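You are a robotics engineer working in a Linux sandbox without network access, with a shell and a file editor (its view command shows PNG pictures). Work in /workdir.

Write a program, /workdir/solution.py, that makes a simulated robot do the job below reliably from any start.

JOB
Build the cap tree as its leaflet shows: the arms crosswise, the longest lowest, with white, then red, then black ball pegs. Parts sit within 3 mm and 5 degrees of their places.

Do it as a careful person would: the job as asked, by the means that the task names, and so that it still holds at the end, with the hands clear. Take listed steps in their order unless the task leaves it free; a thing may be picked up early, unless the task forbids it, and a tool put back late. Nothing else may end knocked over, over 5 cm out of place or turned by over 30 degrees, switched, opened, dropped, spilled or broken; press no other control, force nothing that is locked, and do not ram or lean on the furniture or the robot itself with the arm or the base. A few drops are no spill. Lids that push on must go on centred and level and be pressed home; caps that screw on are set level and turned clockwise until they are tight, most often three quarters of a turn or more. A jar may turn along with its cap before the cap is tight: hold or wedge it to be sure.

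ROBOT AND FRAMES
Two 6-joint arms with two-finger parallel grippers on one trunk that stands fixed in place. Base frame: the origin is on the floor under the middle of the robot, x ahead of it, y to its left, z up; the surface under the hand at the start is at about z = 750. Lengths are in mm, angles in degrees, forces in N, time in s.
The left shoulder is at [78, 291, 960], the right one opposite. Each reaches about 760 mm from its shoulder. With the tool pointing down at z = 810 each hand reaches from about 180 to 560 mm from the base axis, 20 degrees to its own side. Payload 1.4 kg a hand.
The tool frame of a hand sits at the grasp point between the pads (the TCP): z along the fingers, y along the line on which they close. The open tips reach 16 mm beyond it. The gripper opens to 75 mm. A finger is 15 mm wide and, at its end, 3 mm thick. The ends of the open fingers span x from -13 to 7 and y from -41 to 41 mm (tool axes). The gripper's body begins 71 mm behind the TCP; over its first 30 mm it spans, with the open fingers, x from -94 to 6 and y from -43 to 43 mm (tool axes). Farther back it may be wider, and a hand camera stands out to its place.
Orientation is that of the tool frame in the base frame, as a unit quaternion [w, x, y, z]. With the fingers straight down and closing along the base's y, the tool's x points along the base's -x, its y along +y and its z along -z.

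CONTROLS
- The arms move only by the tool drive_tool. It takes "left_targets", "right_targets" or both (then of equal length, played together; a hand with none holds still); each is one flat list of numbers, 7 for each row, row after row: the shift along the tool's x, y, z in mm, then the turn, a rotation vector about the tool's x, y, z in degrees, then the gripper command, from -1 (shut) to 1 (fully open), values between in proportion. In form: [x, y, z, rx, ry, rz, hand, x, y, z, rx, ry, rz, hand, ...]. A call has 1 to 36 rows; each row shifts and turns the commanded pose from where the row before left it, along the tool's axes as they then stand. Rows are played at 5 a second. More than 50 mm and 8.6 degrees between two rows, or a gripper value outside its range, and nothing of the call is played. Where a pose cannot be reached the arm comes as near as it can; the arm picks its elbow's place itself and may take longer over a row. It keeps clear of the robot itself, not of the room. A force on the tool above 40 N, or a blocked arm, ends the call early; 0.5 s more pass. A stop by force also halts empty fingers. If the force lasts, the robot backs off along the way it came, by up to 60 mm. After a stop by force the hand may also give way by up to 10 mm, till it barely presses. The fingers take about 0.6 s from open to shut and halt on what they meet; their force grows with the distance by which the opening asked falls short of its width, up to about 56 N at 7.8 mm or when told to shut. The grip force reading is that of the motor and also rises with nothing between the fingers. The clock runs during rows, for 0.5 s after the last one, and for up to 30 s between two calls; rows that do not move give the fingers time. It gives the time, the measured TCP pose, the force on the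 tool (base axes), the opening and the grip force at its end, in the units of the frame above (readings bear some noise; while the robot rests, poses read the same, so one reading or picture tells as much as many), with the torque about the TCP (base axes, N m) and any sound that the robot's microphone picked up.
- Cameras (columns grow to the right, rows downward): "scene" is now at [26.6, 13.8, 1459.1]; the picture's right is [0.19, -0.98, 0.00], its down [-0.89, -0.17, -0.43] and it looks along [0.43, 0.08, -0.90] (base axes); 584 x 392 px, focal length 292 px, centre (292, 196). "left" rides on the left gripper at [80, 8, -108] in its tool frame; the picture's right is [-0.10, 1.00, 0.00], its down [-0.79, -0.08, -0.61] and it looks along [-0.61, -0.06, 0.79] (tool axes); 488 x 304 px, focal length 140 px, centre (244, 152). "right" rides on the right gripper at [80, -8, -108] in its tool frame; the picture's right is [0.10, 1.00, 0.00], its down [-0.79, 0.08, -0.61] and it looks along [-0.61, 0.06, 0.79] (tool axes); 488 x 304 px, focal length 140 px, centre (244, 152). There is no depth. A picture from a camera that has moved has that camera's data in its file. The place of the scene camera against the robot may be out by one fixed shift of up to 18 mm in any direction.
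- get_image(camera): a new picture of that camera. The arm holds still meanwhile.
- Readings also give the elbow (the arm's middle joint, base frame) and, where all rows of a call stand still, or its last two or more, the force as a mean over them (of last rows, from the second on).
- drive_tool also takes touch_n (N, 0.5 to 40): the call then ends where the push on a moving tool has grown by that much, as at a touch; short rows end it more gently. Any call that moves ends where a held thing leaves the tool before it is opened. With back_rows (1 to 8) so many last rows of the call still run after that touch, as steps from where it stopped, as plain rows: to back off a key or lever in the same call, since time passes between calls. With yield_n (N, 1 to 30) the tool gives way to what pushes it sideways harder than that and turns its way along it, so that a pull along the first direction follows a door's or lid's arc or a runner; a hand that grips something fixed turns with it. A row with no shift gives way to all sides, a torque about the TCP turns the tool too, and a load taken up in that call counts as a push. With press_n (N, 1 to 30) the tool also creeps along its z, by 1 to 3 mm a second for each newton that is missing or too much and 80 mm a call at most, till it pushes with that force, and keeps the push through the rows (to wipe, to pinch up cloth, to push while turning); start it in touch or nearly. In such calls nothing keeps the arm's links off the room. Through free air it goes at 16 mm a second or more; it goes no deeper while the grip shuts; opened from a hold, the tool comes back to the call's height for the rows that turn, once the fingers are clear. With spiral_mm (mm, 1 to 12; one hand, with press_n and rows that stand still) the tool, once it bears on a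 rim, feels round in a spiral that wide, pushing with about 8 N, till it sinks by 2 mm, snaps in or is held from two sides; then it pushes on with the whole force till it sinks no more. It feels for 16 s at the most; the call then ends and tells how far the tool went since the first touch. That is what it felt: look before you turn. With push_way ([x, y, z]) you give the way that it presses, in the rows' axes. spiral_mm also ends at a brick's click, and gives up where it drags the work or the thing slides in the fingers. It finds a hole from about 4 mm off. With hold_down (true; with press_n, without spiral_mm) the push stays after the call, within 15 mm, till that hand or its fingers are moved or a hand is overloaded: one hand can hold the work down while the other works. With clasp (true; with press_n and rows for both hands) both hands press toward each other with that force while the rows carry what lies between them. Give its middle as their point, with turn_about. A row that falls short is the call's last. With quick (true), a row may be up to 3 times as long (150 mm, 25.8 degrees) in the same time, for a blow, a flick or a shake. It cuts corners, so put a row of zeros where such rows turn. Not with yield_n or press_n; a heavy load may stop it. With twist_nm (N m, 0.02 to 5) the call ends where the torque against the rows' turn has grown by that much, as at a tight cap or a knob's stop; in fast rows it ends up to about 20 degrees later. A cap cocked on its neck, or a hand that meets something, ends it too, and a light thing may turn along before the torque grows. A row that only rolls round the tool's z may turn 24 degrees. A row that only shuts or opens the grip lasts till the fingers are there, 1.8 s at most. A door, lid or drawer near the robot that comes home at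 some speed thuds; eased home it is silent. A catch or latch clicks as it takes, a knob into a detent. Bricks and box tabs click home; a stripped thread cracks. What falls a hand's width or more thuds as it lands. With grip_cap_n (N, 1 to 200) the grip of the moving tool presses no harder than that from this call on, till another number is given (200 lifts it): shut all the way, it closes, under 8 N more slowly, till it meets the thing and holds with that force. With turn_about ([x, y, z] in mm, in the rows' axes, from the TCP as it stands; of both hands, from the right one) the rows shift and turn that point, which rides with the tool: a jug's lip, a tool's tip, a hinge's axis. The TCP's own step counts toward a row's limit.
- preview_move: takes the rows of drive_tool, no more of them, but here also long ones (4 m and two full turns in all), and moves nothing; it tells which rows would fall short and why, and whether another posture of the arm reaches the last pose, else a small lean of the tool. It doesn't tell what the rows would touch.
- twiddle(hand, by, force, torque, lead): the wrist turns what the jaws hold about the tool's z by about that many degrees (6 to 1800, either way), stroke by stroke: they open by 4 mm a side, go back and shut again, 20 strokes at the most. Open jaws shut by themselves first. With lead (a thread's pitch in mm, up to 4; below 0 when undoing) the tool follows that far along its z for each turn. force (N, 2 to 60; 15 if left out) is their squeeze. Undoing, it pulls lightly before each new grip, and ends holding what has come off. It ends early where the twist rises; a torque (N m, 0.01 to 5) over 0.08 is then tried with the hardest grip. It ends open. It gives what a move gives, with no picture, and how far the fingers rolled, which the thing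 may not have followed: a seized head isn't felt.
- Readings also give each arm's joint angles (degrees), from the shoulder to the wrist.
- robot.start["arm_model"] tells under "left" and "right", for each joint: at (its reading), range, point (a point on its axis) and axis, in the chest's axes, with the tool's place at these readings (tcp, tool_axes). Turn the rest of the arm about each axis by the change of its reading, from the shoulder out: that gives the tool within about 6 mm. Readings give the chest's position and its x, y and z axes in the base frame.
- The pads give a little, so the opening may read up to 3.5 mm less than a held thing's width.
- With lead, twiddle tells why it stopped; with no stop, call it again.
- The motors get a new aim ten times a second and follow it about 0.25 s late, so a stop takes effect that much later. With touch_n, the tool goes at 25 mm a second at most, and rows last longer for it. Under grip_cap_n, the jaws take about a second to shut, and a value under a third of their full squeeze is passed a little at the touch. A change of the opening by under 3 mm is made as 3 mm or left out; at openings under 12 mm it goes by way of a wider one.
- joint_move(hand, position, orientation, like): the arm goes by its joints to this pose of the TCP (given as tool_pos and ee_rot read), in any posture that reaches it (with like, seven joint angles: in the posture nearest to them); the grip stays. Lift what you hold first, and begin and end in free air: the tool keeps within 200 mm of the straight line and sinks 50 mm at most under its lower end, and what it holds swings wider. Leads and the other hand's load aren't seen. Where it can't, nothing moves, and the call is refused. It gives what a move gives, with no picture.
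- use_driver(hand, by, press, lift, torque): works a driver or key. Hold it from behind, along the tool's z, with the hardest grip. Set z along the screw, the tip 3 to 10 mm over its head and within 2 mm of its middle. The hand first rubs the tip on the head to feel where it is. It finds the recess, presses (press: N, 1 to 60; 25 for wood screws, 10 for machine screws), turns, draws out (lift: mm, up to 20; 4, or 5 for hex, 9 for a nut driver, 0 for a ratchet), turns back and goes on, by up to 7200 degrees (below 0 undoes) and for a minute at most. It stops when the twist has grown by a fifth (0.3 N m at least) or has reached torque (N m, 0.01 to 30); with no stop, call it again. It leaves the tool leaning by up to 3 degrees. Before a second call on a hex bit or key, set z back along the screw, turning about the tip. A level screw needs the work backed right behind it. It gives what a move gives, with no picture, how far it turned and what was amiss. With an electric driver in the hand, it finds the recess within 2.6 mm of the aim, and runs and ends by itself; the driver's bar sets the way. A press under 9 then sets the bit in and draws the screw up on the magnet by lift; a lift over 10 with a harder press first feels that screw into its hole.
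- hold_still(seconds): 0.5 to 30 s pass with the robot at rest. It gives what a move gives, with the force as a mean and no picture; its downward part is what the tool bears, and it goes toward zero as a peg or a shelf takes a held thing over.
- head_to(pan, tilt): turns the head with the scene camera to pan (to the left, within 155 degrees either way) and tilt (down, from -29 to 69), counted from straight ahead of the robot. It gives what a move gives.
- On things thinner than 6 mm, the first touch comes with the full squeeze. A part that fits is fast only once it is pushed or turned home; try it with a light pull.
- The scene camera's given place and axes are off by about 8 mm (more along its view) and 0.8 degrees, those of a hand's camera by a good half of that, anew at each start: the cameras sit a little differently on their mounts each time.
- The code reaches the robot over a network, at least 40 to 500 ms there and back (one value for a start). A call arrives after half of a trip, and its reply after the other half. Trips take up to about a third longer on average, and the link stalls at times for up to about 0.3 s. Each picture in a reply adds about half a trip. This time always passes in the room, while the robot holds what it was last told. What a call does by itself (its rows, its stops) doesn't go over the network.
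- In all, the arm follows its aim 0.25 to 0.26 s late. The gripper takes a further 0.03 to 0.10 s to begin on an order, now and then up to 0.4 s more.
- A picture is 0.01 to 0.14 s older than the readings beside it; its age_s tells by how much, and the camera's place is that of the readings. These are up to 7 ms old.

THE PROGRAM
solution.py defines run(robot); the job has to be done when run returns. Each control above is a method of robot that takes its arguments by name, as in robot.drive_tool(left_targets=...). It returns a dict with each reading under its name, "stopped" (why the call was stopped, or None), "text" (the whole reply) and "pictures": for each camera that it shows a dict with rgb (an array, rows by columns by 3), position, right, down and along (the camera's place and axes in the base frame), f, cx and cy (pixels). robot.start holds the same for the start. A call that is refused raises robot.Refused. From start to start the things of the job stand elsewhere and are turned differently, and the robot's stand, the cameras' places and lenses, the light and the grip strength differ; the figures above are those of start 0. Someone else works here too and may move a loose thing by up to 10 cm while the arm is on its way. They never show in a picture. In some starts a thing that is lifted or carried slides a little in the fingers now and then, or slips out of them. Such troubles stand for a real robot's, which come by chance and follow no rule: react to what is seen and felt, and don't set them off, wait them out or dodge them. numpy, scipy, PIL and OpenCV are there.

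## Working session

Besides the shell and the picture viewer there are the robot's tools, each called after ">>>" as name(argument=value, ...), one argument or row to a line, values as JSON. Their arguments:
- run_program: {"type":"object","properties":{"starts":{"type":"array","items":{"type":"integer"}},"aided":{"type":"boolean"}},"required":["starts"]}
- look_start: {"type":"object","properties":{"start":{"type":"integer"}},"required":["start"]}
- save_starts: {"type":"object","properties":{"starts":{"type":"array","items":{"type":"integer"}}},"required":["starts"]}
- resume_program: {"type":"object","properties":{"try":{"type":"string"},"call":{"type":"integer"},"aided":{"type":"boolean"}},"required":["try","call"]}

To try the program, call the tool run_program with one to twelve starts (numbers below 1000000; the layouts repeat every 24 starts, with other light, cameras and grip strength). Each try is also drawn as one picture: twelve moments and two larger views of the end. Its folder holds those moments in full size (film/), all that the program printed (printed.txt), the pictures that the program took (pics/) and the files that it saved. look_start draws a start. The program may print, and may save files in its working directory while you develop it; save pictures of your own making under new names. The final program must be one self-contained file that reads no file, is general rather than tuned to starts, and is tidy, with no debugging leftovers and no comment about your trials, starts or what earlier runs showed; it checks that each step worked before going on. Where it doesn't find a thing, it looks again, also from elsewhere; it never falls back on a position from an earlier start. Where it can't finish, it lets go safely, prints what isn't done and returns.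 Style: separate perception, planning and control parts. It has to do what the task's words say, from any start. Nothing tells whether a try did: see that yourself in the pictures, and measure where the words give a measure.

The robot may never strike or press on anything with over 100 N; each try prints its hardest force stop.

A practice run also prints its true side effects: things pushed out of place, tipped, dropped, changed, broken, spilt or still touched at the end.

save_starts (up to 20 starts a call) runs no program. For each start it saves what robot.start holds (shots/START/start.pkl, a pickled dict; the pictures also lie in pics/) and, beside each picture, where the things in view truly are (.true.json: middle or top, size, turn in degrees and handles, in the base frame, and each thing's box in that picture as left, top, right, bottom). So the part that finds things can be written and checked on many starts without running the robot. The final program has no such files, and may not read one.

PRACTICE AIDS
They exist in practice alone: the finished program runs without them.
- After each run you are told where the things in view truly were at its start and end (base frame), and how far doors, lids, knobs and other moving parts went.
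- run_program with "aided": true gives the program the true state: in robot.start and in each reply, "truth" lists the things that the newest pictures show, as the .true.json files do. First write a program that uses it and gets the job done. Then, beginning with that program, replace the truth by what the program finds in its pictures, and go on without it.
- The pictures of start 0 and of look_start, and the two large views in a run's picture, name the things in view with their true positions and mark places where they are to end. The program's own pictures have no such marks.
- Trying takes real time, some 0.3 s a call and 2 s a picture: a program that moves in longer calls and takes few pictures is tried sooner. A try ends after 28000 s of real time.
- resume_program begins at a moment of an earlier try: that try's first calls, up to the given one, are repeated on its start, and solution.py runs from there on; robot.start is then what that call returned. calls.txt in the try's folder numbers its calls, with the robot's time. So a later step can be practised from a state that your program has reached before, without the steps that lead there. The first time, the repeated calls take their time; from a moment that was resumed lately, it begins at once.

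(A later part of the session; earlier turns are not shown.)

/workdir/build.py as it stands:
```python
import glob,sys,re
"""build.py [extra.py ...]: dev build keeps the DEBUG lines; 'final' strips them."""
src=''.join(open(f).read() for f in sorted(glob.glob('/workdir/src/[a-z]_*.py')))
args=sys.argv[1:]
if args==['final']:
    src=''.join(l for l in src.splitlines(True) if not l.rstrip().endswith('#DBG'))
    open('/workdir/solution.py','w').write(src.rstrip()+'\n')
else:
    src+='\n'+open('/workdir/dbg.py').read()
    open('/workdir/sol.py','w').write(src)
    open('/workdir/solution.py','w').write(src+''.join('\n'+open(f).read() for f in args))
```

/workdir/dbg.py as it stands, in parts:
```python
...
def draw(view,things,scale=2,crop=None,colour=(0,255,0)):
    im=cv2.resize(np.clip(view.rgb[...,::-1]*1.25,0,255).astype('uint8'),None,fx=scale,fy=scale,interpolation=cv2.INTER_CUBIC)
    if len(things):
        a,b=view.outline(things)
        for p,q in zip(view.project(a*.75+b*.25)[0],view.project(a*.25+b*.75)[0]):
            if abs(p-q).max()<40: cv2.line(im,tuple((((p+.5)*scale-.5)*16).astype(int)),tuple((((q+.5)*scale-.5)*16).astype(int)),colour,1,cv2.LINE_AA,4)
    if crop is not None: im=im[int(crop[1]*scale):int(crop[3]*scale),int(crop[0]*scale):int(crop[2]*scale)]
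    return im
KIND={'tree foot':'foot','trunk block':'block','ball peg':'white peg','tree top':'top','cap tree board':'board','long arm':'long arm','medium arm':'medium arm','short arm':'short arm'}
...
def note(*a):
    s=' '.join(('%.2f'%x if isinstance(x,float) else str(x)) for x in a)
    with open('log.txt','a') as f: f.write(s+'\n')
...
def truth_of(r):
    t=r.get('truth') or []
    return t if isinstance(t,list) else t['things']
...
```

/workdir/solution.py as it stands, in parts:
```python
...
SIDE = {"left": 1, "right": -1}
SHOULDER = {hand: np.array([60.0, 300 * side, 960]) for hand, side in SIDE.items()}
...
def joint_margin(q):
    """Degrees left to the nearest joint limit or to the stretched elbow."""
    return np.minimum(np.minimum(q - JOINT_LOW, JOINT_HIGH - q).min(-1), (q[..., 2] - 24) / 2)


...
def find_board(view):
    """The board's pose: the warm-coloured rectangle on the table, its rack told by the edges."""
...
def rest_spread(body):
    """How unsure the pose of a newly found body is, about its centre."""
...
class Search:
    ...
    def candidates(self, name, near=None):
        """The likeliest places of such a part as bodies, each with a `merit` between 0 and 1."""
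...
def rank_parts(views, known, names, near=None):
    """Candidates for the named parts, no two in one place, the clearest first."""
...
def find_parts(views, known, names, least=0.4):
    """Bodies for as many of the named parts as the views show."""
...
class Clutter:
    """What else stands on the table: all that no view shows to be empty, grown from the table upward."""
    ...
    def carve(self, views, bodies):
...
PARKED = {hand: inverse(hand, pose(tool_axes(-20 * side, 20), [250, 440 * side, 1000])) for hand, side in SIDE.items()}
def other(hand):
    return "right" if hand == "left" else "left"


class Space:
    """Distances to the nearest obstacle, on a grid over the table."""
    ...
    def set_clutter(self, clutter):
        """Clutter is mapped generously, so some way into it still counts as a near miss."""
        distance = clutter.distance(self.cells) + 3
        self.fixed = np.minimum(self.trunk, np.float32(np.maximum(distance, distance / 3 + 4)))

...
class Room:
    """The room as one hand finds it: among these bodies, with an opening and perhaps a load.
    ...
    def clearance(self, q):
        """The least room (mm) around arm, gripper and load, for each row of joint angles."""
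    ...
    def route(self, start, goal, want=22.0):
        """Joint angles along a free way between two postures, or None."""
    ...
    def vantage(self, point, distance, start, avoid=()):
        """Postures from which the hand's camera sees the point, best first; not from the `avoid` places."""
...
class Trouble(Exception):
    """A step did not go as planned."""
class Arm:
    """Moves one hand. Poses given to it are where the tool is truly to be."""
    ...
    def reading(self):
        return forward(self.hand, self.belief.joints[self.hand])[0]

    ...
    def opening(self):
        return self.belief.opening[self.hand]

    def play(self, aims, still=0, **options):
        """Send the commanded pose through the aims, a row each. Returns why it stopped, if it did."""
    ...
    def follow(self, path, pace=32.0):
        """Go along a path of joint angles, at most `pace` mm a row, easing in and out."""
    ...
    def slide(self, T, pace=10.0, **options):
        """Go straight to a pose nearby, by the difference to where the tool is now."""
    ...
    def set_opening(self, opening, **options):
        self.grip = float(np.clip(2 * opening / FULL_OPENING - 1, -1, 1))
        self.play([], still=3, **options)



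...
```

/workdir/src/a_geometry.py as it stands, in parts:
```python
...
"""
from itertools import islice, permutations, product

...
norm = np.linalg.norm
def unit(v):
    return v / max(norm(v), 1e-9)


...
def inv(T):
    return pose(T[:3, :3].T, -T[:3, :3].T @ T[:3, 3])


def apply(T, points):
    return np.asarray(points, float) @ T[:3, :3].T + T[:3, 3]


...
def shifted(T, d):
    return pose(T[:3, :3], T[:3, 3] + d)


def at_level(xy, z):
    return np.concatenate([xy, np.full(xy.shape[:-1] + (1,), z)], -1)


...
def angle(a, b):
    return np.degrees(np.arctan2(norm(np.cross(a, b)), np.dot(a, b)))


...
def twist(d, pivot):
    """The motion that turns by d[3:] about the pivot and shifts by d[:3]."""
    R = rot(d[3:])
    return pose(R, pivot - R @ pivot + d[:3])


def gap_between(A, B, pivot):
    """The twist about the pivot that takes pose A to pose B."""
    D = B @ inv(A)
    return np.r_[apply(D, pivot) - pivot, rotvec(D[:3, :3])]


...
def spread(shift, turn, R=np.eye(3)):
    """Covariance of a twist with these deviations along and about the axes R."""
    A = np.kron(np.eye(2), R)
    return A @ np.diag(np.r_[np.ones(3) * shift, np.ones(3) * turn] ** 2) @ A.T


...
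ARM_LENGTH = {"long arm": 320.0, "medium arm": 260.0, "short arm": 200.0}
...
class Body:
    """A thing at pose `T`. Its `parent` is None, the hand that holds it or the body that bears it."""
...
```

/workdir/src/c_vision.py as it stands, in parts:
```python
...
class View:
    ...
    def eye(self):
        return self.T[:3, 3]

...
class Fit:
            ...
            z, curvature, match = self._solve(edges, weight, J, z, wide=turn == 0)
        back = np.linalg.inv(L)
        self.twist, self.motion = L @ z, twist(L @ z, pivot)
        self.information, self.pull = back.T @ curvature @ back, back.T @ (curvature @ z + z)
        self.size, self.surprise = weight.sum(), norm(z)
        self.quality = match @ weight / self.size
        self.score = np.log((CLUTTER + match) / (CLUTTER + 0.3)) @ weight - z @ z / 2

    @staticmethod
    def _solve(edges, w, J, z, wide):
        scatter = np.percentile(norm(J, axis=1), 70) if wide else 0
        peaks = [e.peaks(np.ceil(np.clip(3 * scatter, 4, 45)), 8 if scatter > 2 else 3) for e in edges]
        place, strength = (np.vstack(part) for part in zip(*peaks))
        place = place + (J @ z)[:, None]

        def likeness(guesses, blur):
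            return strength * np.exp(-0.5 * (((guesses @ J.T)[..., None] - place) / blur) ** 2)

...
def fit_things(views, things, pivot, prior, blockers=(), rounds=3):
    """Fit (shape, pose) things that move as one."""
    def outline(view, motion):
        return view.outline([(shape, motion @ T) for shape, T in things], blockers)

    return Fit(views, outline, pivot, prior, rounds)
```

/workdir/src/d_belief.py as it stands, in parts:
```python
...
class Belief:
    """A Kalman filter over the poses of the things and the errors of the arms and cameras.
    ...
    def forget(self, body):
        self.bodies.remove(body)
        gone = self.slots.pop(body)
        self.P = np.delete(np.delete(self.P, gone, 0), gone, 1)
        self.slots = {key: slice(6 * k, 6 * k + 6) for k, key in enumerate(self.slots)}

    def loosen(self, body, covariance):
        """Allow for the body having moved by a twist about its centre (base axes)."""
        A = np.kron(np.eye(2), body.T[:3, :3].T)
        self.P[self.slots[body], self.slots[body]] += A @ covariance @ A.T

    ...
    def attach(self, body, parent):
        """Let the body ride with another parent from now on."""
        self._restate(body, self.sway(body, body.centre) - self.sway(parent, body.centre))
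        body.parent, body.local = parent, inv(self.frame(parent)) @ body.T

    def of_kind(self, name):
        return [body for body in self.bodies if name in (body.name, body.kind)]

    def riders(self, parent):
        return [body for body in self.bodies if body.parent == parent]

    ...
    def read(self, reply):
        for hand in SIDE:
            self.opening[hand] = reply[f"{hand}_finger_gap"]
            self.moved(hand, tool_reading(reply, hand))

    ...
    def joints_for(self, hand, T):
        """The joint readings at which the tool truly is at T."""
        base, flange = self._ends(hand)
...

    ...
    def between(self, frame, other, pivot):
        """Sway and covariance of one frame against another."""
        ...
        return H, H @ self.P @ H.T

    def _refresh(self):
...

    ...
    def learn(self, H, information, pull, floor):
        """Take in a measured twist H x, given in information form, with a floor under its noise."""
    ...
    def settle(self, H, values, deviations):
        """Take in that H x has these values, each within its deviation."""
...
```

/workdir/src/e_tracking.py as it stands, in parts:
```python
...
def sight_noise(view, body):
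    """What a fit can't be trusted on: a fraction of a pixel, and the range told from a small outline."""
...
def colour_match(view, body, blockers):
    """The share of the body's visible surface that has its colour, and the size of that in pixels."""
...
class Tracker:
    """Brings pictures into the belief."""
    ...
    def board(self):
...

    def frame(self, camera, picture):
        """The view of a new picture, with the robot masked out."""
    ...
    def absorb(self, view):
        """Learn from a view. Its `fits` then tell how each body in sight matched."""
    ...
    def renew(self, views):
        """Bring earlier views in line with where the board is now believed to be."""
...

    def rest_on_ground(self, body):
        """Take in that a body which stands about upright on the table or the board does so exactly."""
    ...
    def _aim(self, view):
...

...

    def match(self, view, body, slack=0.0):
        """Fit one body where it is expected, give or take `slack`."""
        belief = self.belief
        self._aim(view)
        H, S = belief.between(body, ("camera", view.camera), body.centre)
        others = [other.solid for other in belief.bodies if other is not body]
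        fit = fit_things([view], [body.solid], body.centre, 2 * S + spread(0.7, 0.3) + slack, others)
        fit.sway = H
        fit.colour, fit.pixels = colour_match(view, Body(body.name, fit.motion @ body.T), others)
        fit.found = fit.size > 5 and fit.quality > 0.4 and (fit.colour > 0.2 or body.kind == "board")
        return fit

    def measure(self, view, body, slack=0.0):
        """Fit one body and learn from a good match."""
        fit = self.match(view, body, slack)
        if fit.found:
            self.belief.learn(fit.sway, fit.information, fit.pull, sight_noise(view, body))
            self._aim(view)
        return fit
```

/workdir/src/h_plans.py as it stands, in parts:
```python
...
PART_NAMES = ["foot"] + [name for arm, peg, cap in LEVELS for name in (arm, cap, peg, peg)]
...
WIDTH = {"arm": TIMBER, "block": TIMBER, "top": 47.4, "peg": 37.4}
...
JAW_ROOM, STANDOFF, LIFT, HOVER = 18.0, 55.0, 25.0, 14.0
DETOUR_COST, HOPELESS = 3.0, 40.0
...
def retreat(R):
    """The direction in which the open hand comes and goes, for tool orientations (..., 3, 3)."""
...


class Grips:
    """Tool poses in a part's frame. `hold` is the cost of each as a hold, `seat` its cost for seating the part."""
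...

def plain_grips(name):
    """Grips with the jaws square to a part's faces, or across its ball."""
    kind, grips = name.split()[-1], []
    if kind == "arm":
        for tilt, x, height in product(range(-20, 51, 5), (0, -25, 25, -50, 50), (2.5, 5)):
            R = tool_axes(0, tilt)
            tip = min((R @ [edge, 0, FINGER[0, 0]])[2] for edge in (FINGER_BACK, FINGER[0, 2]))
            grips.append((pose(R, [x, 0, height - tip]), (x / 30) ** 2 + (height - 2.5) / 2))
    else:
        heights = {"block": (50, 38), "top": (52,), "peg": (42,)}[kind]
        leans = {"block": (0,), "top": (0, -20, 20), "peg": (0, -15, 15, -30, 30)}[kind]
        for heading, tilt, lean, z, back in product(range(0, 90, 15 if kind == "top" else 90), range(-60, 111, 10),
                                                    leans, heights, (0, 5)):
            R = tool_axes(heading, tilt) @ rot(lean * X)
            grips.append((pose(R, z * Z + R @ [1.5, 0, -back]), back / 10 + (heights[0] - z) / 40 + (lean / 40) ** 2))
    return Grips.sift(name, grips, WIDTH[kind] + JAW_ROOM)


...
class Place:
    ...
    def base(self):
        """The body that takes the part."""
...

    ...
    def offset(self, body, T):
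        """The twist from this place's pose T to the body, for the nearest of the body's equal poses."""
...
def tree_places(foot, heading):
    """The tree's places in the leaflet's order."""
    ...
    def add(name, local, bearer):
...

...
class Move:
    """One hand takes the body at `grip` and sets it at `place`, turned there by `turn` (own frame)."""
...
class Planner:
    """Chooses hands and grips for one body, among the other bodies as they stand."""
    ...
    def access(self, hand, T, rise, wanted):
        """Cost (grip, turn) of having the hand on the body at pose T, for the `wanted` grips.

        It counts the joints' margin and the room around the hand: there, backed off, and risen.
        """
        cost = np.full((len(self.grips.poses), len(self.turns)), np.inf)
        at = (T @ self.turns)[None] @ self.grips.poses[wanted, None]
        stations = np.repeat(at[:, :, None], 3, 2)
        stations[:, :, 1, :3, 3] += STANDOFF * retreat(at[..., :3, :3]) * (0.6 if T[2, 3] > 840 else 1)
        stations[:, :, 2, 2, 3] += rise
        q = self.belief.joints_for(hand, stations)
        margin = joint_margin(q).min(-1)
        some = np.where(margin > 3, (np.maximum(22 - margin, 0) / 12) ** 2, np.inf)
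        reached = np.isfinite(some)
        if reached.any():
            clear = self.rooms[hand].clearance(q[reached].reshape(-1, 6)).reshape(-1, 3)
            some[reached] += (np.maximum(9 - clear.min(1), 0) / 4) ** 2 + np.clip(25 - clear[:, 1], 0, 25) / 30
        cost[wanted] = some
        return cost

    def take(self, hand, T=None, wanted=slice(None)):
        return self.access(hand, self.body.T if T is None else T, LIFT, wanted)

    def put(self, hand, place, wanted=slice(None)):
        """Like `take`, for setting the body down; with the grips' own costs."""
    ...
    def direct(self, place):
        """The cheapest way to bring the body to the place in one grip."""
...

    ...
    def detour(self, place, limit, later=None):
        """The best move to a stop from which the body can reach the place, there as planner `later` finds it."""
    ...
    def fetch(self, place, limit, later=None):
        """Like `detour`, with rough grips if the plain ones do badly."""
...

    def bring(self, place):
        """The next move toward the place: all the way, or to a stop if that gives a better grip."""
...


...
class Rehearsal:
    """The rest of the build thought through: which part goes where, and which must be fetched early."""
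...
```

```bash
cd /workdir; python3 - <<'E'
def sub(f,a,b):
    s=open('src/'+f).read();assert s.count(a)==1,(f,a,s.count(a));open('src/'+f,'w').write(s.replace(a,b))
sub('c_vision.py','''    @staticmethod
    def _solve(''','''    def misfit(self, covariance):
        """How many deviations the fitted twist is from none at all, if this covariance is allowed for."""
        weighted = np.linalg.solve(np.eye(6) + self.information @ covariance, self.information @ self.twist)
        return np.sqrt(max(self.twist @ weighted, 0))

    @staticmethod
    def _solve(''')
sub('d_belief.py','''    def of_kind(self''','''    def displace(self, body, T, covariance):
        """Take in that the body has moved, to about T."""
        body.local = inv(self.frame(body.parent)) @ T
        self._refresh()
        self.loosen(body, covariance)

    def family(self, body):
        """The body and all that it bears."""
        return [body] + [member for rider in self.riders(body) for member in self.family(rider)]

    def of_kind(self''')
s=open('src/e_tracking.py').read()
a=s.index('    def match(self')
s=s[:a]+'''    def match(self, view, body, slack=0.0):
        """Fit one body where it is expected, give or take `slack`."""
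        belief = self.belief
        self._aim(view)
        H, S = belief.between(body, ("camera", view.camera), body.centre)
        others = [other.solid for other in belief.bodies if other is not body]
        fit = fit_things([view], [body.solid], body.centre, 2 * S + spread(0.7, 0.3) + slack, others)
        fit.sway, fit.strayed = H, fit.misfit(S + 3 * sight_noise(view, body)) > 4.5
        fit.colour, fit.pixels = colour_match(view, Body(body.name, fit.motion @ body.T), others)
        fit.found = fit.size > 5 and fit.quality > 0.4 and (fit.colour > 0.2 or body.kind == "board")
        return fit

    def measure(self, view, body, fit=None):
        """Learn from a good match of one body. One that is far off is put down to the body having moved."""
        fit = fit or self.match(view, body)
        if fit.found:
            if fit.strayed and body.kind != "board":
                self.belief.loosen(body, np.outer(fit.twist, fit.twist) + np.diag(fit.twist ** 2) / 4)
            self.belief.learn(fit.sway, fit.information, fit.pull, sight_noise(view, body))
            self._aim(view)
        return fit

    def recapture(self, view, body, slack, tries=24):
        """Look for a body, with all that it bears, that may have moved by as much as `slack`.

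        The belief changes only where another pose matches clearly better. Returns whether it did.
        """
        belief, pivot = self.belief, body.centre
        family = belief.family(body)
        others = [other.solid for other in belief.bodies if other not in family]
        near = 2 * belief.between(body, ("camera", view.camera), pivot)[1] + spread(0.7, 0.3)
        self._aim(view)

        def attempt(motion, prior):
            fit = fit_things([view], [(b.shape, motion @ b.T) for b in family], apply(motion, pivot), prior, others)
            return fit.score, fit.quality, fit.motion @ motion

        here = attempt(np.eye(4), near)
        guesses = np.random.default_rng(0).multivariate_normal(np.zeros(6), slack, tries)
        guesses[0] = 0
        score, quality, motion = max((attempt(twist(d, pivot), near + slack / 8) for d in guesses), key=lambda a: a[0])
        colour = colour_match(view, Body(body.name, motion @ body.T), others)[0]
        moved = score > here[0] + 4 + 0.15 * abs(here[0]) and quality > 0.5 and colour > 0.3
        note("   recapture", body.name, "here %.1f %.2f" % here[:2], "best %.1f %.2f c%.2f" % (score, quality, colour), gap_between(body.T, motion @ body.T, pivot), moved)  #DBG
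        if moved:
            belief.displace(body, motion @ body.T, slack / 30)
            self.measure(view, body)
        return moved
'''
open('src/e_tracking.py','w').write(s)
sub('h_plans.py','''    def take(self, hand, T=None, wanted=slice(None)):
        return''','''    def take(self, hand, T=None, wanted=slice(None)):
        if T is None and self.body.parent in SIDE:
            return np.where((np.arange(len(self.turns)) == 0) & (hand == self.body.parent), 0, np.inf)[None]
        return''')
sub('h_plans.py','np.where(margin > 3, (','np.where(margin > (1.2 if self.body.parent in SIDE else 3), (')
sub('h_plans.py','''def plain_grips(name):''','''def present_grip(body, opening):
    """The grip in which a body is held."""
    return Grips(body.kind, inv(body.local)[None], np.zeros(1), opening)


def plain_grips(name):''')
E
cat > src/k_rig.py <<'E'
class Rig:
    """The robot together with what is believed: it takes pictures and moves the hands through free room."""

    def __init__(self, robot):
        self.robot, self.belief, self.space = robot, Belief(robot.start), Space()
        self.tracker, self.misses = Tracker(self.belief), Counter()
        self.arms = {hand: Arm(robot, self.belief, hand) for hand in SIDE}

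    def picture(self, camera):
        reply = self.robot.get_image(camera=camera)
        self.truth = truth_of(reply)  #DBG
        return self.tracker.frame(camera, reply["pictures"][camera])

    def look(self, camera):
        """A new view, learned from. `misses` counts how often in a row a body in plain sight was not there."""
        view = self.tracker.absorb(self.picture(camera))
        for body, fit in view.fits.items():
            self.misses[body] = 0 if fit.found else self.misses[body] + (fit.pixels > 120 and fit.colour < 0.15)
        debug_view(self, view)  #DBG
        return view

    def lost(self):
        return [body for body in self.belief.bodies if self.misses[body] >= 2 and body.kind != "board"]

    def held(self, hand):
        return next(iter(self.belief.riders(hand)), None)

    def planner(self, body, grips=None):
        return Planner(self.belief, self.space, self.belief.bodies, body, grips)

    def room(self, hand):
        belief, load = self.belief, self.held(hand)
        return Room(belief, self.space, [body for body in belief.bodies if body is not load], hand, belief.opening[hand],
                    load and (load.shape, load.local), belief.joints[other(hand)])

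    def travel(self, hand, goal):
        """Go to these joint angles; the other hand makes way first."""
        self.park(other(hand))
        self._go(hand, goal)

    def park(self, hand):
        if np.abs(self.belief.joints[hand] - PARKED[hand]).max() > 4:
            self._go(hand, PARKED[hand])

    def _go(self, hand, goal):
        start = self.belief.joints[hand]
        path = self.room(hand).route(start, goal) if self.belief.bodies else np.linspace(start, goal, 20)
        if path is None:
            raise Trouble(f"no free way for the {hand} arm")
        self.arms[hand].follow(path, 26.0 if self.held(hand) else 38.0)

    def view_of(self, point, distance, avoid=(), hands=None):
        """A view of the point from a hand's camera, not from near the `avoid` views; None if there is none."""
        for hand in hands or sorted(SIDE, key=lambda hand: norm(point - SHOULDER[hand])):
            self.park(other(hand))
            room, start = self.room(hand), self.belief.joints[hand]
            for goal in room.vantage(point, distance, start, [view.eye for view in avoid])[:4]:
                path = room.route(start, goal)
                if path is not None:
                    self.arms[hand].follow(path, 38.0)
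                    return self.look(hand)
        return None


E
cat > src/l_scout.py <<'E'
# =============================================================================
# Control: looking for the parts
# =============================================================================

HEAD_POSES = [(0, 60), (0, 50), (15, 66), (-15, 66)]
# Points of the board's frame that each hand looks at on its tour.
TOURS = {"left": [(0, 90, 0), (30, 250, 0)], "right": [(20, -130, 0), (50, -300, 0)]}
TOUR_DISTANCE, CLOSE_DISTANCE = 370.0, 215.0


class Scout:
    """Finds the things, and finds them again when they have been moved."""

    def __init__(self, rig):
        self.rig, self.belief, self.tracker = rig, rig.belief, rig.tracker
        self.views, self.surveys, self.rng = [], 0, np.random.default_rng(0)

    def missing(self):
        return list((Counter(PART_NAMES) - Counter(body.name for body in self.belief.bodies)).elements())

    def survey(self):
        """Look over the table with all cameras: drop what is gone, find what is missing, map the rest."""
        rig, scatter = self.rig, 45.0 * min(self.surveys, 2)
        self.surveys += 1
        self.views = [self._overview()]
        self._drop_gone()
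        for body in self._find([name for name in self.missing() if name == "foot" or name in ARM_LENGTH]):
            if body.merit > 0.6:
                self._take_in(body)
        self._map_clutter()
        for hand, points in TOURS.items():
            for point in apply(self.tracker.board.T, points) + at_level(self.rng.uniform(-1, 1, (2, 2)) * scatter, 0):
                self.views += filter(None, [rig.view_of(point, TOUR_DISTANCE, self.views[1:], [hand])])
        self._drop_gone()
        self._complete()

    def _overview(self):
        """A view from the head, with the hands out of the way."""
        rig = self.rig
        for hand in SIDE:
            rig.park(hand)
        if self.belief.bodies:
            return rig.look("scene")
        for pan, tilt in HEAD_POSES:
            rig.robot.head_to(pan=pan, tilt=tilt)
            view = rig.picture("scene")
            T = find_board(view)
            if T is not None:
                self.belief.add(Body("board", T), spread(6, 1), ("camera", "scene"))
                self.tracker.rest_on_ground(self.tracker.board)
                return self.tracker.absorb(view)
        raise Trouble("the board was not found")

    def _find(self, names, ruled_out=()):
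        return find_parts(self.tracker.renew(self.views), self.belief.bodies + list(ruled_out), names)

    def _take_in(self, body, views=()):
        self.belief.add(body, rest_spread(body), self.tracker.board)
        self.tracker.rest_on_ground(body)
        debug_body(self.rig, "take in %.2f" % body.merit, body)  #DBG

    def _drop_gone(self):
        """Forget the bodies that most views show not to be there any more."""
        for body in self.belief.bodies[1:]:
            fits = [view.fits[body] for view in self.views if body in view.fits and view.fits[body].pixels > 60]
            if body in self.belief.bodies and fits and np.mean([fit.colour * fit.found for fit in fits]) < 0.12:
                note("gone", body.name, body.centre)  #DBG
                if not (self.belief.riders(body) and self._find_tree(body)):
                    for member in self.belief.family(body)[::-1]:
                        self.belief.forget(member)
        self.rig.misses.clear()

    def _find_tree(self, foot):
        """Find the foot again, with all that it bears."""
        family = self.belief.family(foot)
        views, others = self.tracker.renew(self.views), [body for body in self.belief.bodies if body not in family]
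        fits = []
        for guess, yaw in product(rank_parts(views, others, [foot.name])[:2], range(-90, 90, 6)):
            motion = twist(np.r_[guess.centre - foot.centre, 0, 0, yaw], foot.centre)
            fit = fit_things(views, [(body.shape, motion @ body.T) for body in family], guess.centre,
                             spread((4, 4, 1), (0.3, 0.3, 4)), [body.solid for body in others])
            fits.append((fit.score, fit.quality, fit.motion @ motion @ foot.T))
        _, quality, T = max(fits, key=lambda fit: fit[0], default=(0, 0, None))
        if quality > 0.45:
            self.belief.displace(foot, T, spread((3, 3, 0.5), (0.2, 0.2, 2)))
            for view in views:
                view.fits = {body: fit for body, fit in view.fits.items() if body not in family}
        return quality > 0.45

    def _map_clutter(self):
        clutter = Clutter()
        clutter.carve(self.tracker.renew(self.views), self.belief.bodies)
        self.rig.space.set_clutter(clutter)
        self.clutter = clutter  #DBG

    def _complete(self):
        """Take in the parts that are plain to see, and inspect the doubtful candidates."""
        ruled_out = []
        for _ in range(5):
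            found = self._find(self.missing(), ruled_out)
            doubtful = [b for b in found if b.merit < 0.62 or angle(b.axis, Z) > 12 or b.colour == "black"]
            for body in found:
                if body not in doubtful:
                    self._take_in(body)
            self._map_clutter()
            ruled_out += [body for body in doubtful if not self.inspect(body.centre, body.colour)]
            if not found or not self.missing():
                break
        self._map_clutter()

    def inspect(self, point, colour):
        """Look closely at a spot from two sides, and take in the missing part of this colour that lies there."""
        close = []
        for _ in range(2):
            close += filter(None, [self.rig.view_of(point, CLOSE_DISTANCE, close)])
        views = self.tracker.renew(close if len(close) > 1 else close + self.views)
        self.views += close
        names = [name for name in self.missing() if Body(name, np.eye(4)).colour == colour]
        best = rank_parts(views, self.belief.bodies, names, point)[:1]
        if best and best[0].merit > 0.52:
            self._take_in(best[0])
            return True
        return False


E
cat > src/m_handling.py <<'E'
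# =============================================================================
# Control: picking up, seating and letting go
# =============================================================================

PROBE_DEPTH, PUSH_LAG = 6.0, 3.5
# Where a part is tried when it does not go in: along the camera's sight, across it, and turned.
PECKS = [(0, 0, 0), (0, 0, 0), (1.8, 0, 0), (-1.8, 0, 0), (0, 1.5, 2), (0, -1.5, -2), (3.3, 0, 0), (-3.3, 0, 0),
         (1.8, 1.8, -2), (-1.8, -1.8, 2), (1.8, -1.8, 0), (-1.8, 1.8, 0)]
SEATED_MM, SEATED_DEGREES = 3.0, 5.0


class Misplaced(Trouble):
    """A thing is not where it was believed to be."""


def sits_right(place, body):
    off = place.offset(body, place.seat)
    return norm(off[:3]) < SEATED_MM and norm(off[3:]) < SEATED_DEGREES


class Handler:
    """One hand at work on one body."""

    def __init__(self, rig, hand, body, opening):
        self.rig, self.belief, self.tracker = rig, rig.belief, rig.tracker
        self.hand, self.arm, self.body, self.opening, self.width = hand, rig.arms[hand], body, opening, None

    # ---- picking up

    def pick(self, grip):
        """Take the body at this grip and lift it."""
        arm, body, planned = self.arm, self.body, self.body.T

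        def tool(back):
            T = body.T @ grip
            return shifted(T, back * retreat(T[:3, :3]))

        arm.set_opening(self.opening)
        self.rig.travel(self.hand, self.belief.joints_for(self.hand, tool(STANDOFF)))
        for back in (22, 0):
            self._confirm(planned)
            arm.settle(tool(back), 1.5 if back else 0.5)
        self._close()
        if arm.slide(shifted(arm.tool, LIFT * Z)):
            raise Trouble(f"the {body.name} did not lift freely")
        self._check_hold()
        view = self.rig.look(self.hand)
        self.tracker.recapture(view, body, self._slip(), 10)
        if not self.tracker.measure(view, body).found and not self.tracker.recapture(view, body, 9 * self._slip(), 80):
            raise Trouble(f"the {body.name} is not seen in the hand")
        debug_body(self.rig, "held", body)  #DBG

    def _confirm(self, planned):
        """Check with a picture that the body lies as it did when the grip was chosen."""
        body, view = self.body, self.rig.look(self.hand)
        slack = spread((35, 6, 1), (3, 1, 4), body.T[:3, :3]) if body.kind == "arm" else spread((7, 7, 1), (6, 6, 12))
        fit = self.tracker.match(view, body) if self.tracker.recapture(view, body, slack, 12) else view.fits[body]
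        debug_body(self.rig, "confirm q%.2f c%.2f" % (fit.quality, fit.colour), body)  #DBG
        if not fit.found or fit.quality < 0.5:
            self.belief.forget(body)
            raise Misplaced(f"the {body.name} is not where it was")
        if self.rig.lost():
            raise Misplaced("something has been moved")
        off = gap_between(planned, body.T, body.centre)
        if norm(off[:3]) > 8 or norm(off[3:]) > 12:
            raise Trouble(f"the {body.name} lies otherwise than thought")

    def _close(self):
        arm, body, belief = self.arm, self.body, self.belief
        arm.set_opening(0)
        self.width = arm.opening
        if not WIDTH[body.kind] - 5 < self.width < self.opening - JAW_ROOM + 4:
            arm.set_opening(self.opening)
            belief.forget(body)
            raise Misplaced(f"the fingers missed the {body.name}")
        belief.attach(body, self.hand)
        R = arm.tool[:3, :3]
        belief.loosen(body, spread((0.4, 2, 0.4), (2, 1, 2), R))
        if self.opening > WIDTH[body.kind] + JAW_ROOM:
            belief.loosen(body, spread(2, 7))

    def _slip(self):
        """How the body can slide and turn between the pads."""
        round_grip = self.body.kind in ("peg", "top")
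        return spread((4, 0.5, 4), (6 if round_grip else 2, 8, 6 if round_grip else 2), self.arm.tool[:3, :3])

    def _check_hold(self):
        if self.arm.opening < WIDTH[self.body.kind] - 6:
            self.belief.forget(self.body)
            raise Misplaced(f"the {self.body.name} slipped out of the fingers")

    def _watch(self, place):
        """Bring the belief about the held body and the one that takes it up to date."""
        self._check_hold()
        tracker, body, view = self.tracker, self.body, self.rig.look(self.hand)
        if not tracker.recapture(view, body, self._slip(), 4):
            fit = tracker.match(view, body)
            note("   in hand q%.2f c%.2f" % (fit.quality, fit.colour), fit.twist, fit.strayed)  #DBG
            if fit.strayed:
                tracker.measure(view, body, fit)
            if not fit.found and not tracker.recapture(view, body, 9 * self._slip(), 80):
                raise Trouble(f"the {body.name} is not seen in the hand")
        debug_seat(self.rig, place, body)  #DBG
        return view

    # ---- setting down

    def put(self, place, turn):
        """Set the held body at the place, turned there by `turn`, and let go of it."""
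        def tool(height, aside=np.zeros(6)):
            seat = place.seat
            return twist(aside, seat[:3, 3]) @ shifted(seat @ turn, height * Z) @ inv(self.body.local)

        above = np.array([tool(place.depth + height) for height in (45, 34, 24, HOVER)])
        postures = self.belief.joints_for(self.hand, above)
        room = self.rig.room(self.hand).clearance(postures) + np.minimum(joint_margin(postures), 6) * 3
        self.rig.travel(self.hand, postures[room.argmax()])
        self._find_base(place, self._watch(place))
        self.arm.settle(tool(place.depth + 11), 2)
        self._watch(place)
        aside = self._enter(place, tool) if place.depth else np.zeros(6)
        self._lower(place, lambda height: tool(height, aside / 2))
        self._release(place)

    def _find_base(self, place, view):
        """Make sure that the tree stands where it is believed to."""
        foot = place.support
        if foot.kind == "foot":
            self.tracker.recapture(view, foot, spread((8, 8, 0.3), (0.1, 0.1, 6)), 6)
            fits = [self.tracker.match(view, body) for body in self.belief.family(foot)]
            if sum(fit.size * fit.found for fit in fits) < 0.5 * sum(fit.size for fit in fits):
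                raise Misplaced("the tree is not where it was")

    def _height(self, place):
        return place.offset(self.body, place.seat)[2]

    def _enter(self, place, tool):
        """Start the body into its seat. Returns the twist aside at which it went in."""
        arm, belief = self.arm, self.belief
        sight = unit((place.T[:3, 3] - belief.frame(("camera", self.hand))[:3, 3]) * [1, 1, 0])
        for along, across, yaw in PECKS:
            aside = np.r_[along * sight + across * np.cross(Z, sight), 0, 0, yaw]
            arm.settle(tool(place.depth + 4, aside), 0.8)
            self._watch(place)
            arm.settle(tool(place.depth + 3, aside), 0.35, 4)
            debug_seat(self.rig, place, self.body, arm.reply, "ready")  #DBG
            arm.slide(tool(place.depth - PROBE_DEPTH, aside), 2.5)
            debug_seat(self.rig, place, self.body, arm.reply, "probe")  #DBG
            self._allow_for_touch(place)
            if self._height(place) < place.depth - PROBE_DEPTH / 2:
                self._watch(place)
                if self._height(place) < place.depth - PROBE_DEPTH / 2:
                    return aside
            note("MISS", self.body.name, along, across, yaw)  #DBG
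            arm.slide(shifted(arm.tool, (PROBE_DEPTH + 3) * Z), 4)
            self._allow_for_touch(place)
        raise Trouble(f"the {self.body.name} does not go into its seat")

    def _allow_for_touch(self, place):
        """A touch may tip a loose arm, shift the foot and bend the robot's arm a little."""
        if place.base.kind == "arm":
            self.belief.loosen(place.base, spread(0.2, (0.5, 2.5, 0.4), place.base.T[:3, :3]))
        if place.support.kind == "foot":
            self.belief.loosen(place.support, spread((0.3, 0.3, 0.02), (0.03, 0.03, 0.15)))

    def _lower(self, place, tool):
        """Go down till the body rests."""
        arm = self.arm
        for _ in range(12):
            target = max(self._height(place) - 7, -0.5)
            stopped = arm.slide(tool(target), 2.5)
            note("   lower", target, self._height(place), arm.force)  #DBG
            if stopped or target < 0 or self._height(place) > target + PUSH_LAG:
                break
        self._check_hold()
        arm.play([shifted(arm.aim, max(arm.reading[2, 3] - arm.aim[2, 3] - 1, 0) * Z)])

    def _release(self, place):
        arm, body, belief = self.arm, self.body, self.belief
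        debug_seat(self.rig, place, body, arm.reply, "down")  #DBG
        arm.set_opening(self.opening)
        on_tree = place.support.kind == "foot"
        belief.attach(body, place.base if on_tree else None)
        belief.loosen(body, spread(1.2, 1.5) if place.depth else spread(2.5, 5))
        self._allow_for_touch(place)
        self.back_off()
        view = self.rig.look(self.hand)
        self.tracker.recapture(view, body, spread(5, 7), 6)
        debug_seat(self.rig, place, body, None, "after")  #DBG
        if not self.tracker.match(view, body).found:
            belief.forget(body)
            raise Misplaced(f"the {body.name} did not stay where it was put")
        if not on_tree:
            self.tracker.rest_on_ground(body)
        elif sits_right(place, body):
            place.part = body
        else:
            belief.attach(body, None)
            raise Trouble(f"the {body.name} does not sit right")

    def back_off(self):
        """Draw the open hand back, as far as it reaches."""
        T = self.arm.tool
        ways = np.array([shifted(T, back * retreat(T[:3, :3])) for back in (STANDOFF, 0.8 * STANDOFF, 0.6 * STANDOFF)])
        margins = np.minimum(joint_margin(self.belief.joints_for(self.hand, ways)), 3)
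        self.arm.slide(ways[margins.argmax()])


E
cat > src/n_job.py <<'E'
# =============================================================================
# The job
# =============================================================================

MOST_STEPS, MOST_TROUBLES = 60, 14


class Job:
    """Fills the tree's places one after another, and recovers from what goes wrong."""

    def __init__(self, robot):
        self.rig = Rig(robot)
        self.belief, self.scout = self.rig.belief, Scout(self.rig)
        self.places, self.fetched, self.handler, self.unsure = [], Counter(), None, True

    def build(self):
        troubles = 0
        for _ in range(MOST_STEPS):
            try:
                if self._step():
                    break
            except Trouble as trouble:
                print(f"Trying again: {trouble}.")
                note("TROUBLE", trouble)  #DBG
                troubles += 1
                self.unsure = self.unsure or isinstance(trouble, Misplaced)
                if troubles > MOST_TROUBLES:
                    break
                self._recover()

    def _step(self):
        """Do the next thing that is needed. Returns whether the tree is done."""
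        if self.unsure or self.rig.lost() or self.scout.missing():
            self.scout.survey()
            self.unsure = False
            debug_state(self)  #DBG
        if self.scout.missing():
            raise Misplaced("not found: " + ", ".join(self.scout.missing()))
        for place in self.places:
            if place.part not in self.belief.bodies:
                place.part = None
        if self.places and all(place.part for place in self.places):
            return True
        self._carry_out(*self._next_move())
        return False

    def _next_move(self):
        """The next move, and the place of the tree that it serves."""
        belief, space = self.belief, self.rig.space
        if any(place.part for place in self.places):
            plan = Rehearsal(belief, space, self.places)
        else:
            plan = min((Rehearsal(belief, space, tree_places(belief.of_kind("foot")[0], heading)) for heading in (0, 90)),
                       key=lambda plan: plan.cost)
            self.places = plan.places
        note("PLAN", " ".join("%s %.1f%s" % (p.name[0] + p.name.split()[-1][0], plan.costs[p], "E" * (plan.parts[p] in plan.early)) for p in plan.places))  #DBG
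        for place in plan.places[1:]:
            body = plan.parts[place]
            if body in plan.early and self.fetched[body] < 1:
                move = self.rig.planner(body).fetch(place, HOPELESS, plan.planner(body, place))
                if move.body:
                    return move, place
        place = plan.places[0]
        planner = self.rig.planner(plan.parts[place])
        move = planner.direct(place) if self.fetched[planner.body] >= 2 else Move(HOPELESS)
        move = move if move.body else planner.bring(place)
        if not move.body:
            raise Misplaced(f"no way to bring the {place.name} to its place")
        return move, place

    def _carry_out(self, move, goal):
        debug_move(move, goal)  #DBG
        handler = self.handler = Handler(self.rig, move.hand, move.body, move.opening)
        self.goal = goal
        handler.pick(move.grip)
        self.fetched[move.body] += move.place is not goal
        move = self.rig.planner(move.body, present_grip(move.body, move.opening)).direct(move.place)
        if not move.body:
            raise Trouble(f"the {goal.name} sits badly in the hand")
        handler.put(move.place, move.turn)
        self.handler = None

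    def _recover(self):
        """Get the hand clear and empty."""
        handler, self.handler = self.handler, None
        if not handler:
            return
        arm, body = handler.arm, handler.body
        if body.parent in SIDE and body in self.belief.bodies:
            arm.slide(shifted(arm.tool, 15 * Z))
            move = self.rig.planner(body, present_grip(body, handler.opening)).detour(self.goal, HOPELESS, self.rig.planner(body))
            handler.put(move.place, move.turn)
        else:
            arm.set_opening(handler.opening)
            handler.back_off()

    def leave(self):
        for hand in SIDE:
            self.rig.park(hand)
        left = [place.name for place in self.places if not place.part]
        print("Not done: " + ", ".join(left) if left else "The cap tree is built.")
        debug_end(self)  #DBG


def run(robot):
    job = Job(robot)
    job.build()
    job.leave()
E
sed -i 's/^from itertools import/from collections import Counter\nfrom itertools import/' src/a_geometry.py
cat >> dbg.py <<'E'
import time as _time
_N=[0];_T0=_time.time();_TRUE={}
def _ab(b): return b.name[0]+b.kind[0]
def _mid(b): return apply(b.T,[0,0,b.shape.height/2])
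def _yaw(T): return np.degrees(np.arctan2(T[1,0],T[0,0]))
def _true(b,L,within=30):
    T=[t for t in L if 'size' in t and KIND.get(t['name'],' x').split()[-1]==b.kind and (b.kind!='arm' or t['name']==b.name)]
    t=min(T,key=lambda t:norm(_mid(b)-t['centre']),default=None)
    return t if t and norm(_mid(b)-t['centre'])<within else None
def _err(b,L):
    t=_true(b,L,45)
    if not t: return None
    return np.r_[_mid(b)-t['centre'],((_yaw(b.T)-t['yaw']+45)%90-45)*(b.kind!='peg'),angle(b.axis,Z)-t['tilt']]
def debug_view(rig,view):
    _N[0]+=1
    cv2.imwrite('o%03d_%s.jpg'%(_N[0],view.camera),draw(view,[b.solid for b in rig.belief.bodies],2),[1,85])
    note('look',_N[0],view.camera,'t%d'%(_time.time()-_T0),'reg %.2f'%view.registration.quality,' '.join('%s:%d/%d%s'%(_ab(b),100*f.quality,100*f.colour,'!'*int(f.strayed)+'?'*(not f.found)) for b,f in view.fits.items() if f.size>5))
    for t in rig.truth:
        if 'size' in t: _TRUE[t['name'],tuple(np.round(np.array(t['centre'])/10))]=t
def debug_body(rig,tag,b):
    e=_err(b,rig.truth or [])
    if e is None and tag[:4]=='take': e=_err(b,list(_TRUE.values()))
    e0=_err(rig.tracker.board,list(_TRUE.values()))
    note('  ',tag,b.name,b.centre,'tilt %d'%angle(b.axis,Z),'err',e if e is None or e0 is None else e-np.r_[e0[:2],0,0,0])
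def debug_seat(rig,place,b,reply=None,tag='watch'):
    L=truth_of(reply) if reply else rig.truth;e,f=_err(b,L),_err(place.base,L)
    note('  ',tag,b.name,'off',place.offset(b,place.seat),'base tilt %.1f'%angle(place.base.axis,Z),'relerr',None if e is None or f is None else e-f)
def debug_move(m,goal):
    G=m.grip;at=m.body.T@G;to=m.place.T@m.turn@G
    note('MOVE',m.body.name,m.body.centre,m.hand,'cost %.1f'%m.cost,'direct' if m.place is goal else 'stop %s t%d'%(m.place.T[:3,3],angle(m.place.T[:3,2],Z)),'griptilt %d'%angle(G[:3,2],-Z),'op %d'%m.opening,'z',np.round(at[:3,2]*100),np.round(to[:3,2]*100))
def debug_state(job):
    _pk.dump((job.belief,job.scout.clutter),open('state%d.pkl'%job.scout.surveys,'wb'))
def debug_end(job):
    job.rig.look('scene')
    for p in job.places:
        if p.part: note('END',p.name,p.offset(p.part,p.T),p.offset(p.part,p.seat))
    print('pics',_N[0],'t',int(_time.time()-_T0))
E
python3 build.py && python3 -c "import sol" && python3 -m pyflakes solution.py 2>/dev/null | head
```

```text
(no output)
```

>>> run_program(
  starts=[44],
  aided=true,
)

```text
start 44: the program crashed; ended at 76 s after 29 calls; force stops 0; side effects: none; picture: runs/013_start44/film.png
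truly, at the start (base frame, mm): tree foot middle [389.0, -27.0, 819.0], turned -90.0 degrees; long arm middle [369.0, 183.0, 765.0], turned 0.0 degrees; ball peg middle [243.0, -192.0, 790.0], turned -90.0 degrees; ball peg middle [315.0, -267.0, 790.0], turned -90.0 degrees; trunk block middle [537.0, -96.0, 810.0], turned -135.0 degrees; medium arm middle [388.0, 268.0, 765.0], turned 173.0 degrees; ball peg middle [453.0, -241.0, 788.0], turned 92.0 degrees; ball peg middle [240.0, -466.0, 766.0], turned -175.0 degrees; trunk block middle [375.0, -334.0, 810.0], turned 27.0 degrees; short arm middle [369.0, 118.0, 765.0], turned 0.0 degrees; ball peg middle [305.0, -347.0, 780.0], turned -90.0 degrees; ball peg middle [315.0, -192.0, 790.0], turned -90.0 degrees; tree top middle [510.0, -311.0, 796.0], turned -50.0 degrees; cap tree board middle [369.0, -27.0, 761.0], turned -90.0 degrees; cap brush middle [459.0, -478.0, 766.0], turned -62.0 degrees; cap tree leaflet middle [687.0, 57.0, 883.0], turned -88.0 degrees
truly, at the end (base frame, mm): tree foot middle [389.0, -27.0, 819.0], turned -90.0 degrees; long arm middle [369.0, 183.0, 765.0], turned 0.0 degrees; ball peg middle [243.0, -192.0, 790.0], turned -90.0 degrees; ball peg middle [315.0, -267.0, 790.0], turned -90.0 degrees; trunk block middle [537.0, -96.0, 810.0], turned -135.0 degrees; medium arm middle [388.0, 268.0, 765.0], turned 173.0 degrees; ball peg middle [453.0, -241.0, 788.0], turned 92.0 degrees; ball peg middle [240.0, -466.0, 766.0], turned -175.0 degrees; trunk block middle [375.0, -334.0, 810.0], turned 27.0 degrees; short arm middle [369.0, 118.0, 765.0], turned 0.0 degrees; ball peg middle [305.0, -347.0, 780.0], turned -90.0 degrees; ball peg middle [315.0, -192.0, 790.0],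 turned -90.0 degrees; tree top middle [510.0, -311.0, 796.0], turned -50.0 degrees; cap tree board middle [369.0, -27.0, 761.0], turned -90.0 degrees; box lid middle [513.0, 458.0, 850.0], turned -88.0 degrees; baseball cap middle [522.0, 464.0, 799.0], its own corners [[373.0, 530.0, 765.0], [383.0, 380.0, 763.0], [593.0, 388.0, 765.0], [650.0, 557.0, 812.0]], 68% lying open
Traceback (most recent call last):
  File "solution.py", line 2290, in run
    job.build()
    ~~~~~~~~~^^
  File "solution.py", line 2203, in build
    if self._step():
       ~~~~~~~~~~^^
  File "solution.py", line 2219, in _step
    debug_state(self)  #DBG
    ~~~~~~~~~~~^^^^^^
  File "solution.py", line 2365, in debug_state
    _pk.dump((job.belief,job.scout.clutter),open('state%d.pkl'%job.scout.surveys,'wb'))
    ~~~~~~~~^^^^^^^^^^^^^^^^^^^^^^^^^^^^^^^^^^^^^^^^^^^^^^^^^^^^^^^^^^^^^^^^^^^^^^^^^^^
_pickle.PicklingError: Can't pickle <class '<run_path>.Belief'>: import of module '<run_path>' failed
```

```bash
cd /workdir; python3 - <<'E'
s=open('dbg.py').read()
a=s.index('def debug_state');b=s.index('def debug_end')
s=s[:a]+'''def debug_state(job,tag=None):
    B=job.belief;ix=lambda k:B.bodies.index(k) if isinstance(k,Body) else k
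    _pk.dump(dict(P=B.P,slots={ix(k):v for k,v in B.slots.items()},error={k:v for k,v in B.error.items() if not isinstance(k,Body)},joints=B.joints,opening=B.opening,mount=B.mount,
        bodies=[(b.name,b.T,b.local,ix(b.parent)) for b in B.bodies],field=np.float16(job.scout.clutter.field),places=[(p.local,ix(p.part) if p.part in B.bodies else None) for p in job.places]),open('state%s.pkl'%(tag or 's%d'%job.scout.surveys),'wb'))
def load_state(f):
    d=_pk.load(open(f,'rb'));B=Belief.__new__(Belief);B.bodies=[Body(n,T) for n,T,_,_ in d['bodies']];ob=lambda k:B.bodies[k] if isinstance(k,int) else k
    for b,(_,_,l,p) in zip(B.bodies,d['bodies']): b.local,b.parent=l,ob(p)
    B.P,B.error,B.joints,B.opening,B.mount=d['P'],d['error'],d['joints'],d['opening'],d['mount'];B.slots={ob(k):v for k,v in d['slots'].items()}
    C=Clutter();C.field=np.float64(d['field']);S=Space();S.set_clutter(C);places=[]
    if d['places']:
        places=tree_places(B.of_kind('foot')[0],_yaw(d['places'][0][0]))
        for p,(_,k) in zip(places,d['places']): p.part=ob(k)
    return B,C,S,places
'''+s[b:]
open('dbg.py','w').write(s)
E
python3 build.py; grep -v "^play" runs/013_start44/log.txt | cut -c1-330
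```

```text
   cands medium arm(369,273,765 t5) 0.57 0.93 35; long arm(350,187,766 t10) 0.61 0.89 35; short arm(349,120,767 t3) 0.62 0.83 26; foot(369,-21,818 t0) 0.76 0.66 24;
   take in 0.75 medium arm [369.6 273.3 765.2] tilt 0 err [-18.4   5.3   0.2  -0.6   0. ]
   take in 0.75 long arm [350.1 187.4 765.3] tilt 0 err [-18.9   4.4   0.3  -0.2   0. ]
   take in 0.73 short arm [349.3 120.9 765.2] tilt 0 err [-19.7   2.9   0.2  -0.3   0. ]
   take in 0.71 foot [369.7 -21.7 819.2] tilt 0 err [-19.3   5.3   0.2  -4.9   0. ]
look 1 left t14 reg 0.70 bb:74/90 la:80/82 ff:72/93 sa:85/78
look 2 left t19 reg 0.69 bb:80/96 la:75/94 ff:73/92 ma:81/71 sa:71/93
look 3 right t24 reg 0.69 bb:66/56 la:77/14? ff:83/62 ma:79/15? sa:93/17?
look 4 right t27 reg 0.66 bb:68/85 ff:58/76
   cands top(506,-310,798 t0) 0.81 0.77 30; red peg(235,-454,769 t73) 0.70 0.82 18; block(533,-96,800 t0) 0.78 0.73 57; white peg(309,-266,802 t0) 0.73 0.74 22; red peg(449,-240,799 t0) 0.67 0.79 24; block(369,-333,801 t0) 0.69 0.70 53; black peg(310,-190,802 t0) 0.49 0.86 23; black peg(299,-346,791 t0) 0.51 0.78 15; black peg(1
   cands white peg(238,-190,803 t0) 0.44 0.69 17; white peg(603,-19,769 t61) 0.46 0.46 2; white peg(599,-78,775 t61) 0.42 0.43 0; white peg(149,-406,766 t77) 0.44 0.37 -2; white peg(144,-362,771 t63) 0.42 0.35 -3; white peg(147,-298,769 t62) 0.45 0.21 -5; white peg(145,-10,772 t73) 0.34 0.31 -6;
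   take in 0.79 top [ 506.5 -310.8  798.3] tilt 0 err [ 1.6 -1.4  0.2 -0.6  0. ]
   take in 0.76 block [533.8 -96.5 800.3] tilt 0 err [ 1.8 -2.   0.3  0.   0. ]
   take in 0.73 white peg [ 310.  -266.   802.3] tilt 0 err [ 0.1 -0.7  0.7 -0.   0.6]
   take in 0.73 red peg [ 449.  -240.2  800.2] tilt 0 err [ 1.2 -0.8  0.7 -0.   0.6]
   take in 0.70 block [ 369.7 -333.8  801.4] tilt 0 err [-0.3 -1.3  1.4 -1.1  0.3]
look 5 right t42 reg 0.72 bb:78/63 bb:74/91 rp:82/60
look 6 right t47 reg 0.58 bb:59/84 ff:52/79 bb:97/91 wp:78/87
   cands red peg(231,-454,770 t73) 0.81 0.82 30;
   take in 0.81 red peg [ 231.9 -454.6  771. ] tilt 73 err [-1.8 -1.   1.7 -0.   0.5]
look 7 right t51 reg 0.71 bb:62/76 la:81/23 ff:81/82 ma:82/31 sa:89/22 bb:72/83 bb:74/80 wp:78/96 rp:83/79
look 8 right t55 reg 0.71 bb:78/87 ff:44/98 bb:79/91 bb:77/82 wp:66/97 rp:82/83
   cands black peg(303,-191,801 t0) 0.64 0.87 23;
   take in 0.75 black peg [ 303.3 -191.9  802.2] tilt 0 err [-0.7  0.2  0.6 -0.   0. ]
look 9 right t58 reg 0.80 bb:88/88 bb:84/87 tt:79/95 wp:95/99 rp:88/91 rp:96/77
look 10 right t61 reg 0.73 bb:65/91 ff:80/85 bb:72/90 bb:81/52 tt:73/81 wp:76/95 rp:86/70 rp:84/90 bp:69/72
   cands black peg(292,-348,791 t0) 0.77 0.81 27;
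   take in 0.79 black peg [ 292.8 -348.3  792.2] tilt 0 err [-1.6 -1.   0.6  0.   0.5]
look 11 right t65 reg 0.75 bb:71/89 la:88/13? ff:81/89 ma:89/18? sa:82/47 bb:72/94 bb:75/87 wp:74/93 rp:83/65 rp:88/92 bp:84/63
look 12 right t68 reg 0.80 bb:82/92 ff:61/99 tt:79/97 wp:94/99 rp:87/86 bp:93/81 bp:73/84
   cands white peg(230,-192,802 t0) 0.84 0.85 24;
   take in 0.85 white peg [ 230.9 -192.2  802.2] tilt 0 err [-0.8  0.3  0.6 -0.   0. ]
```

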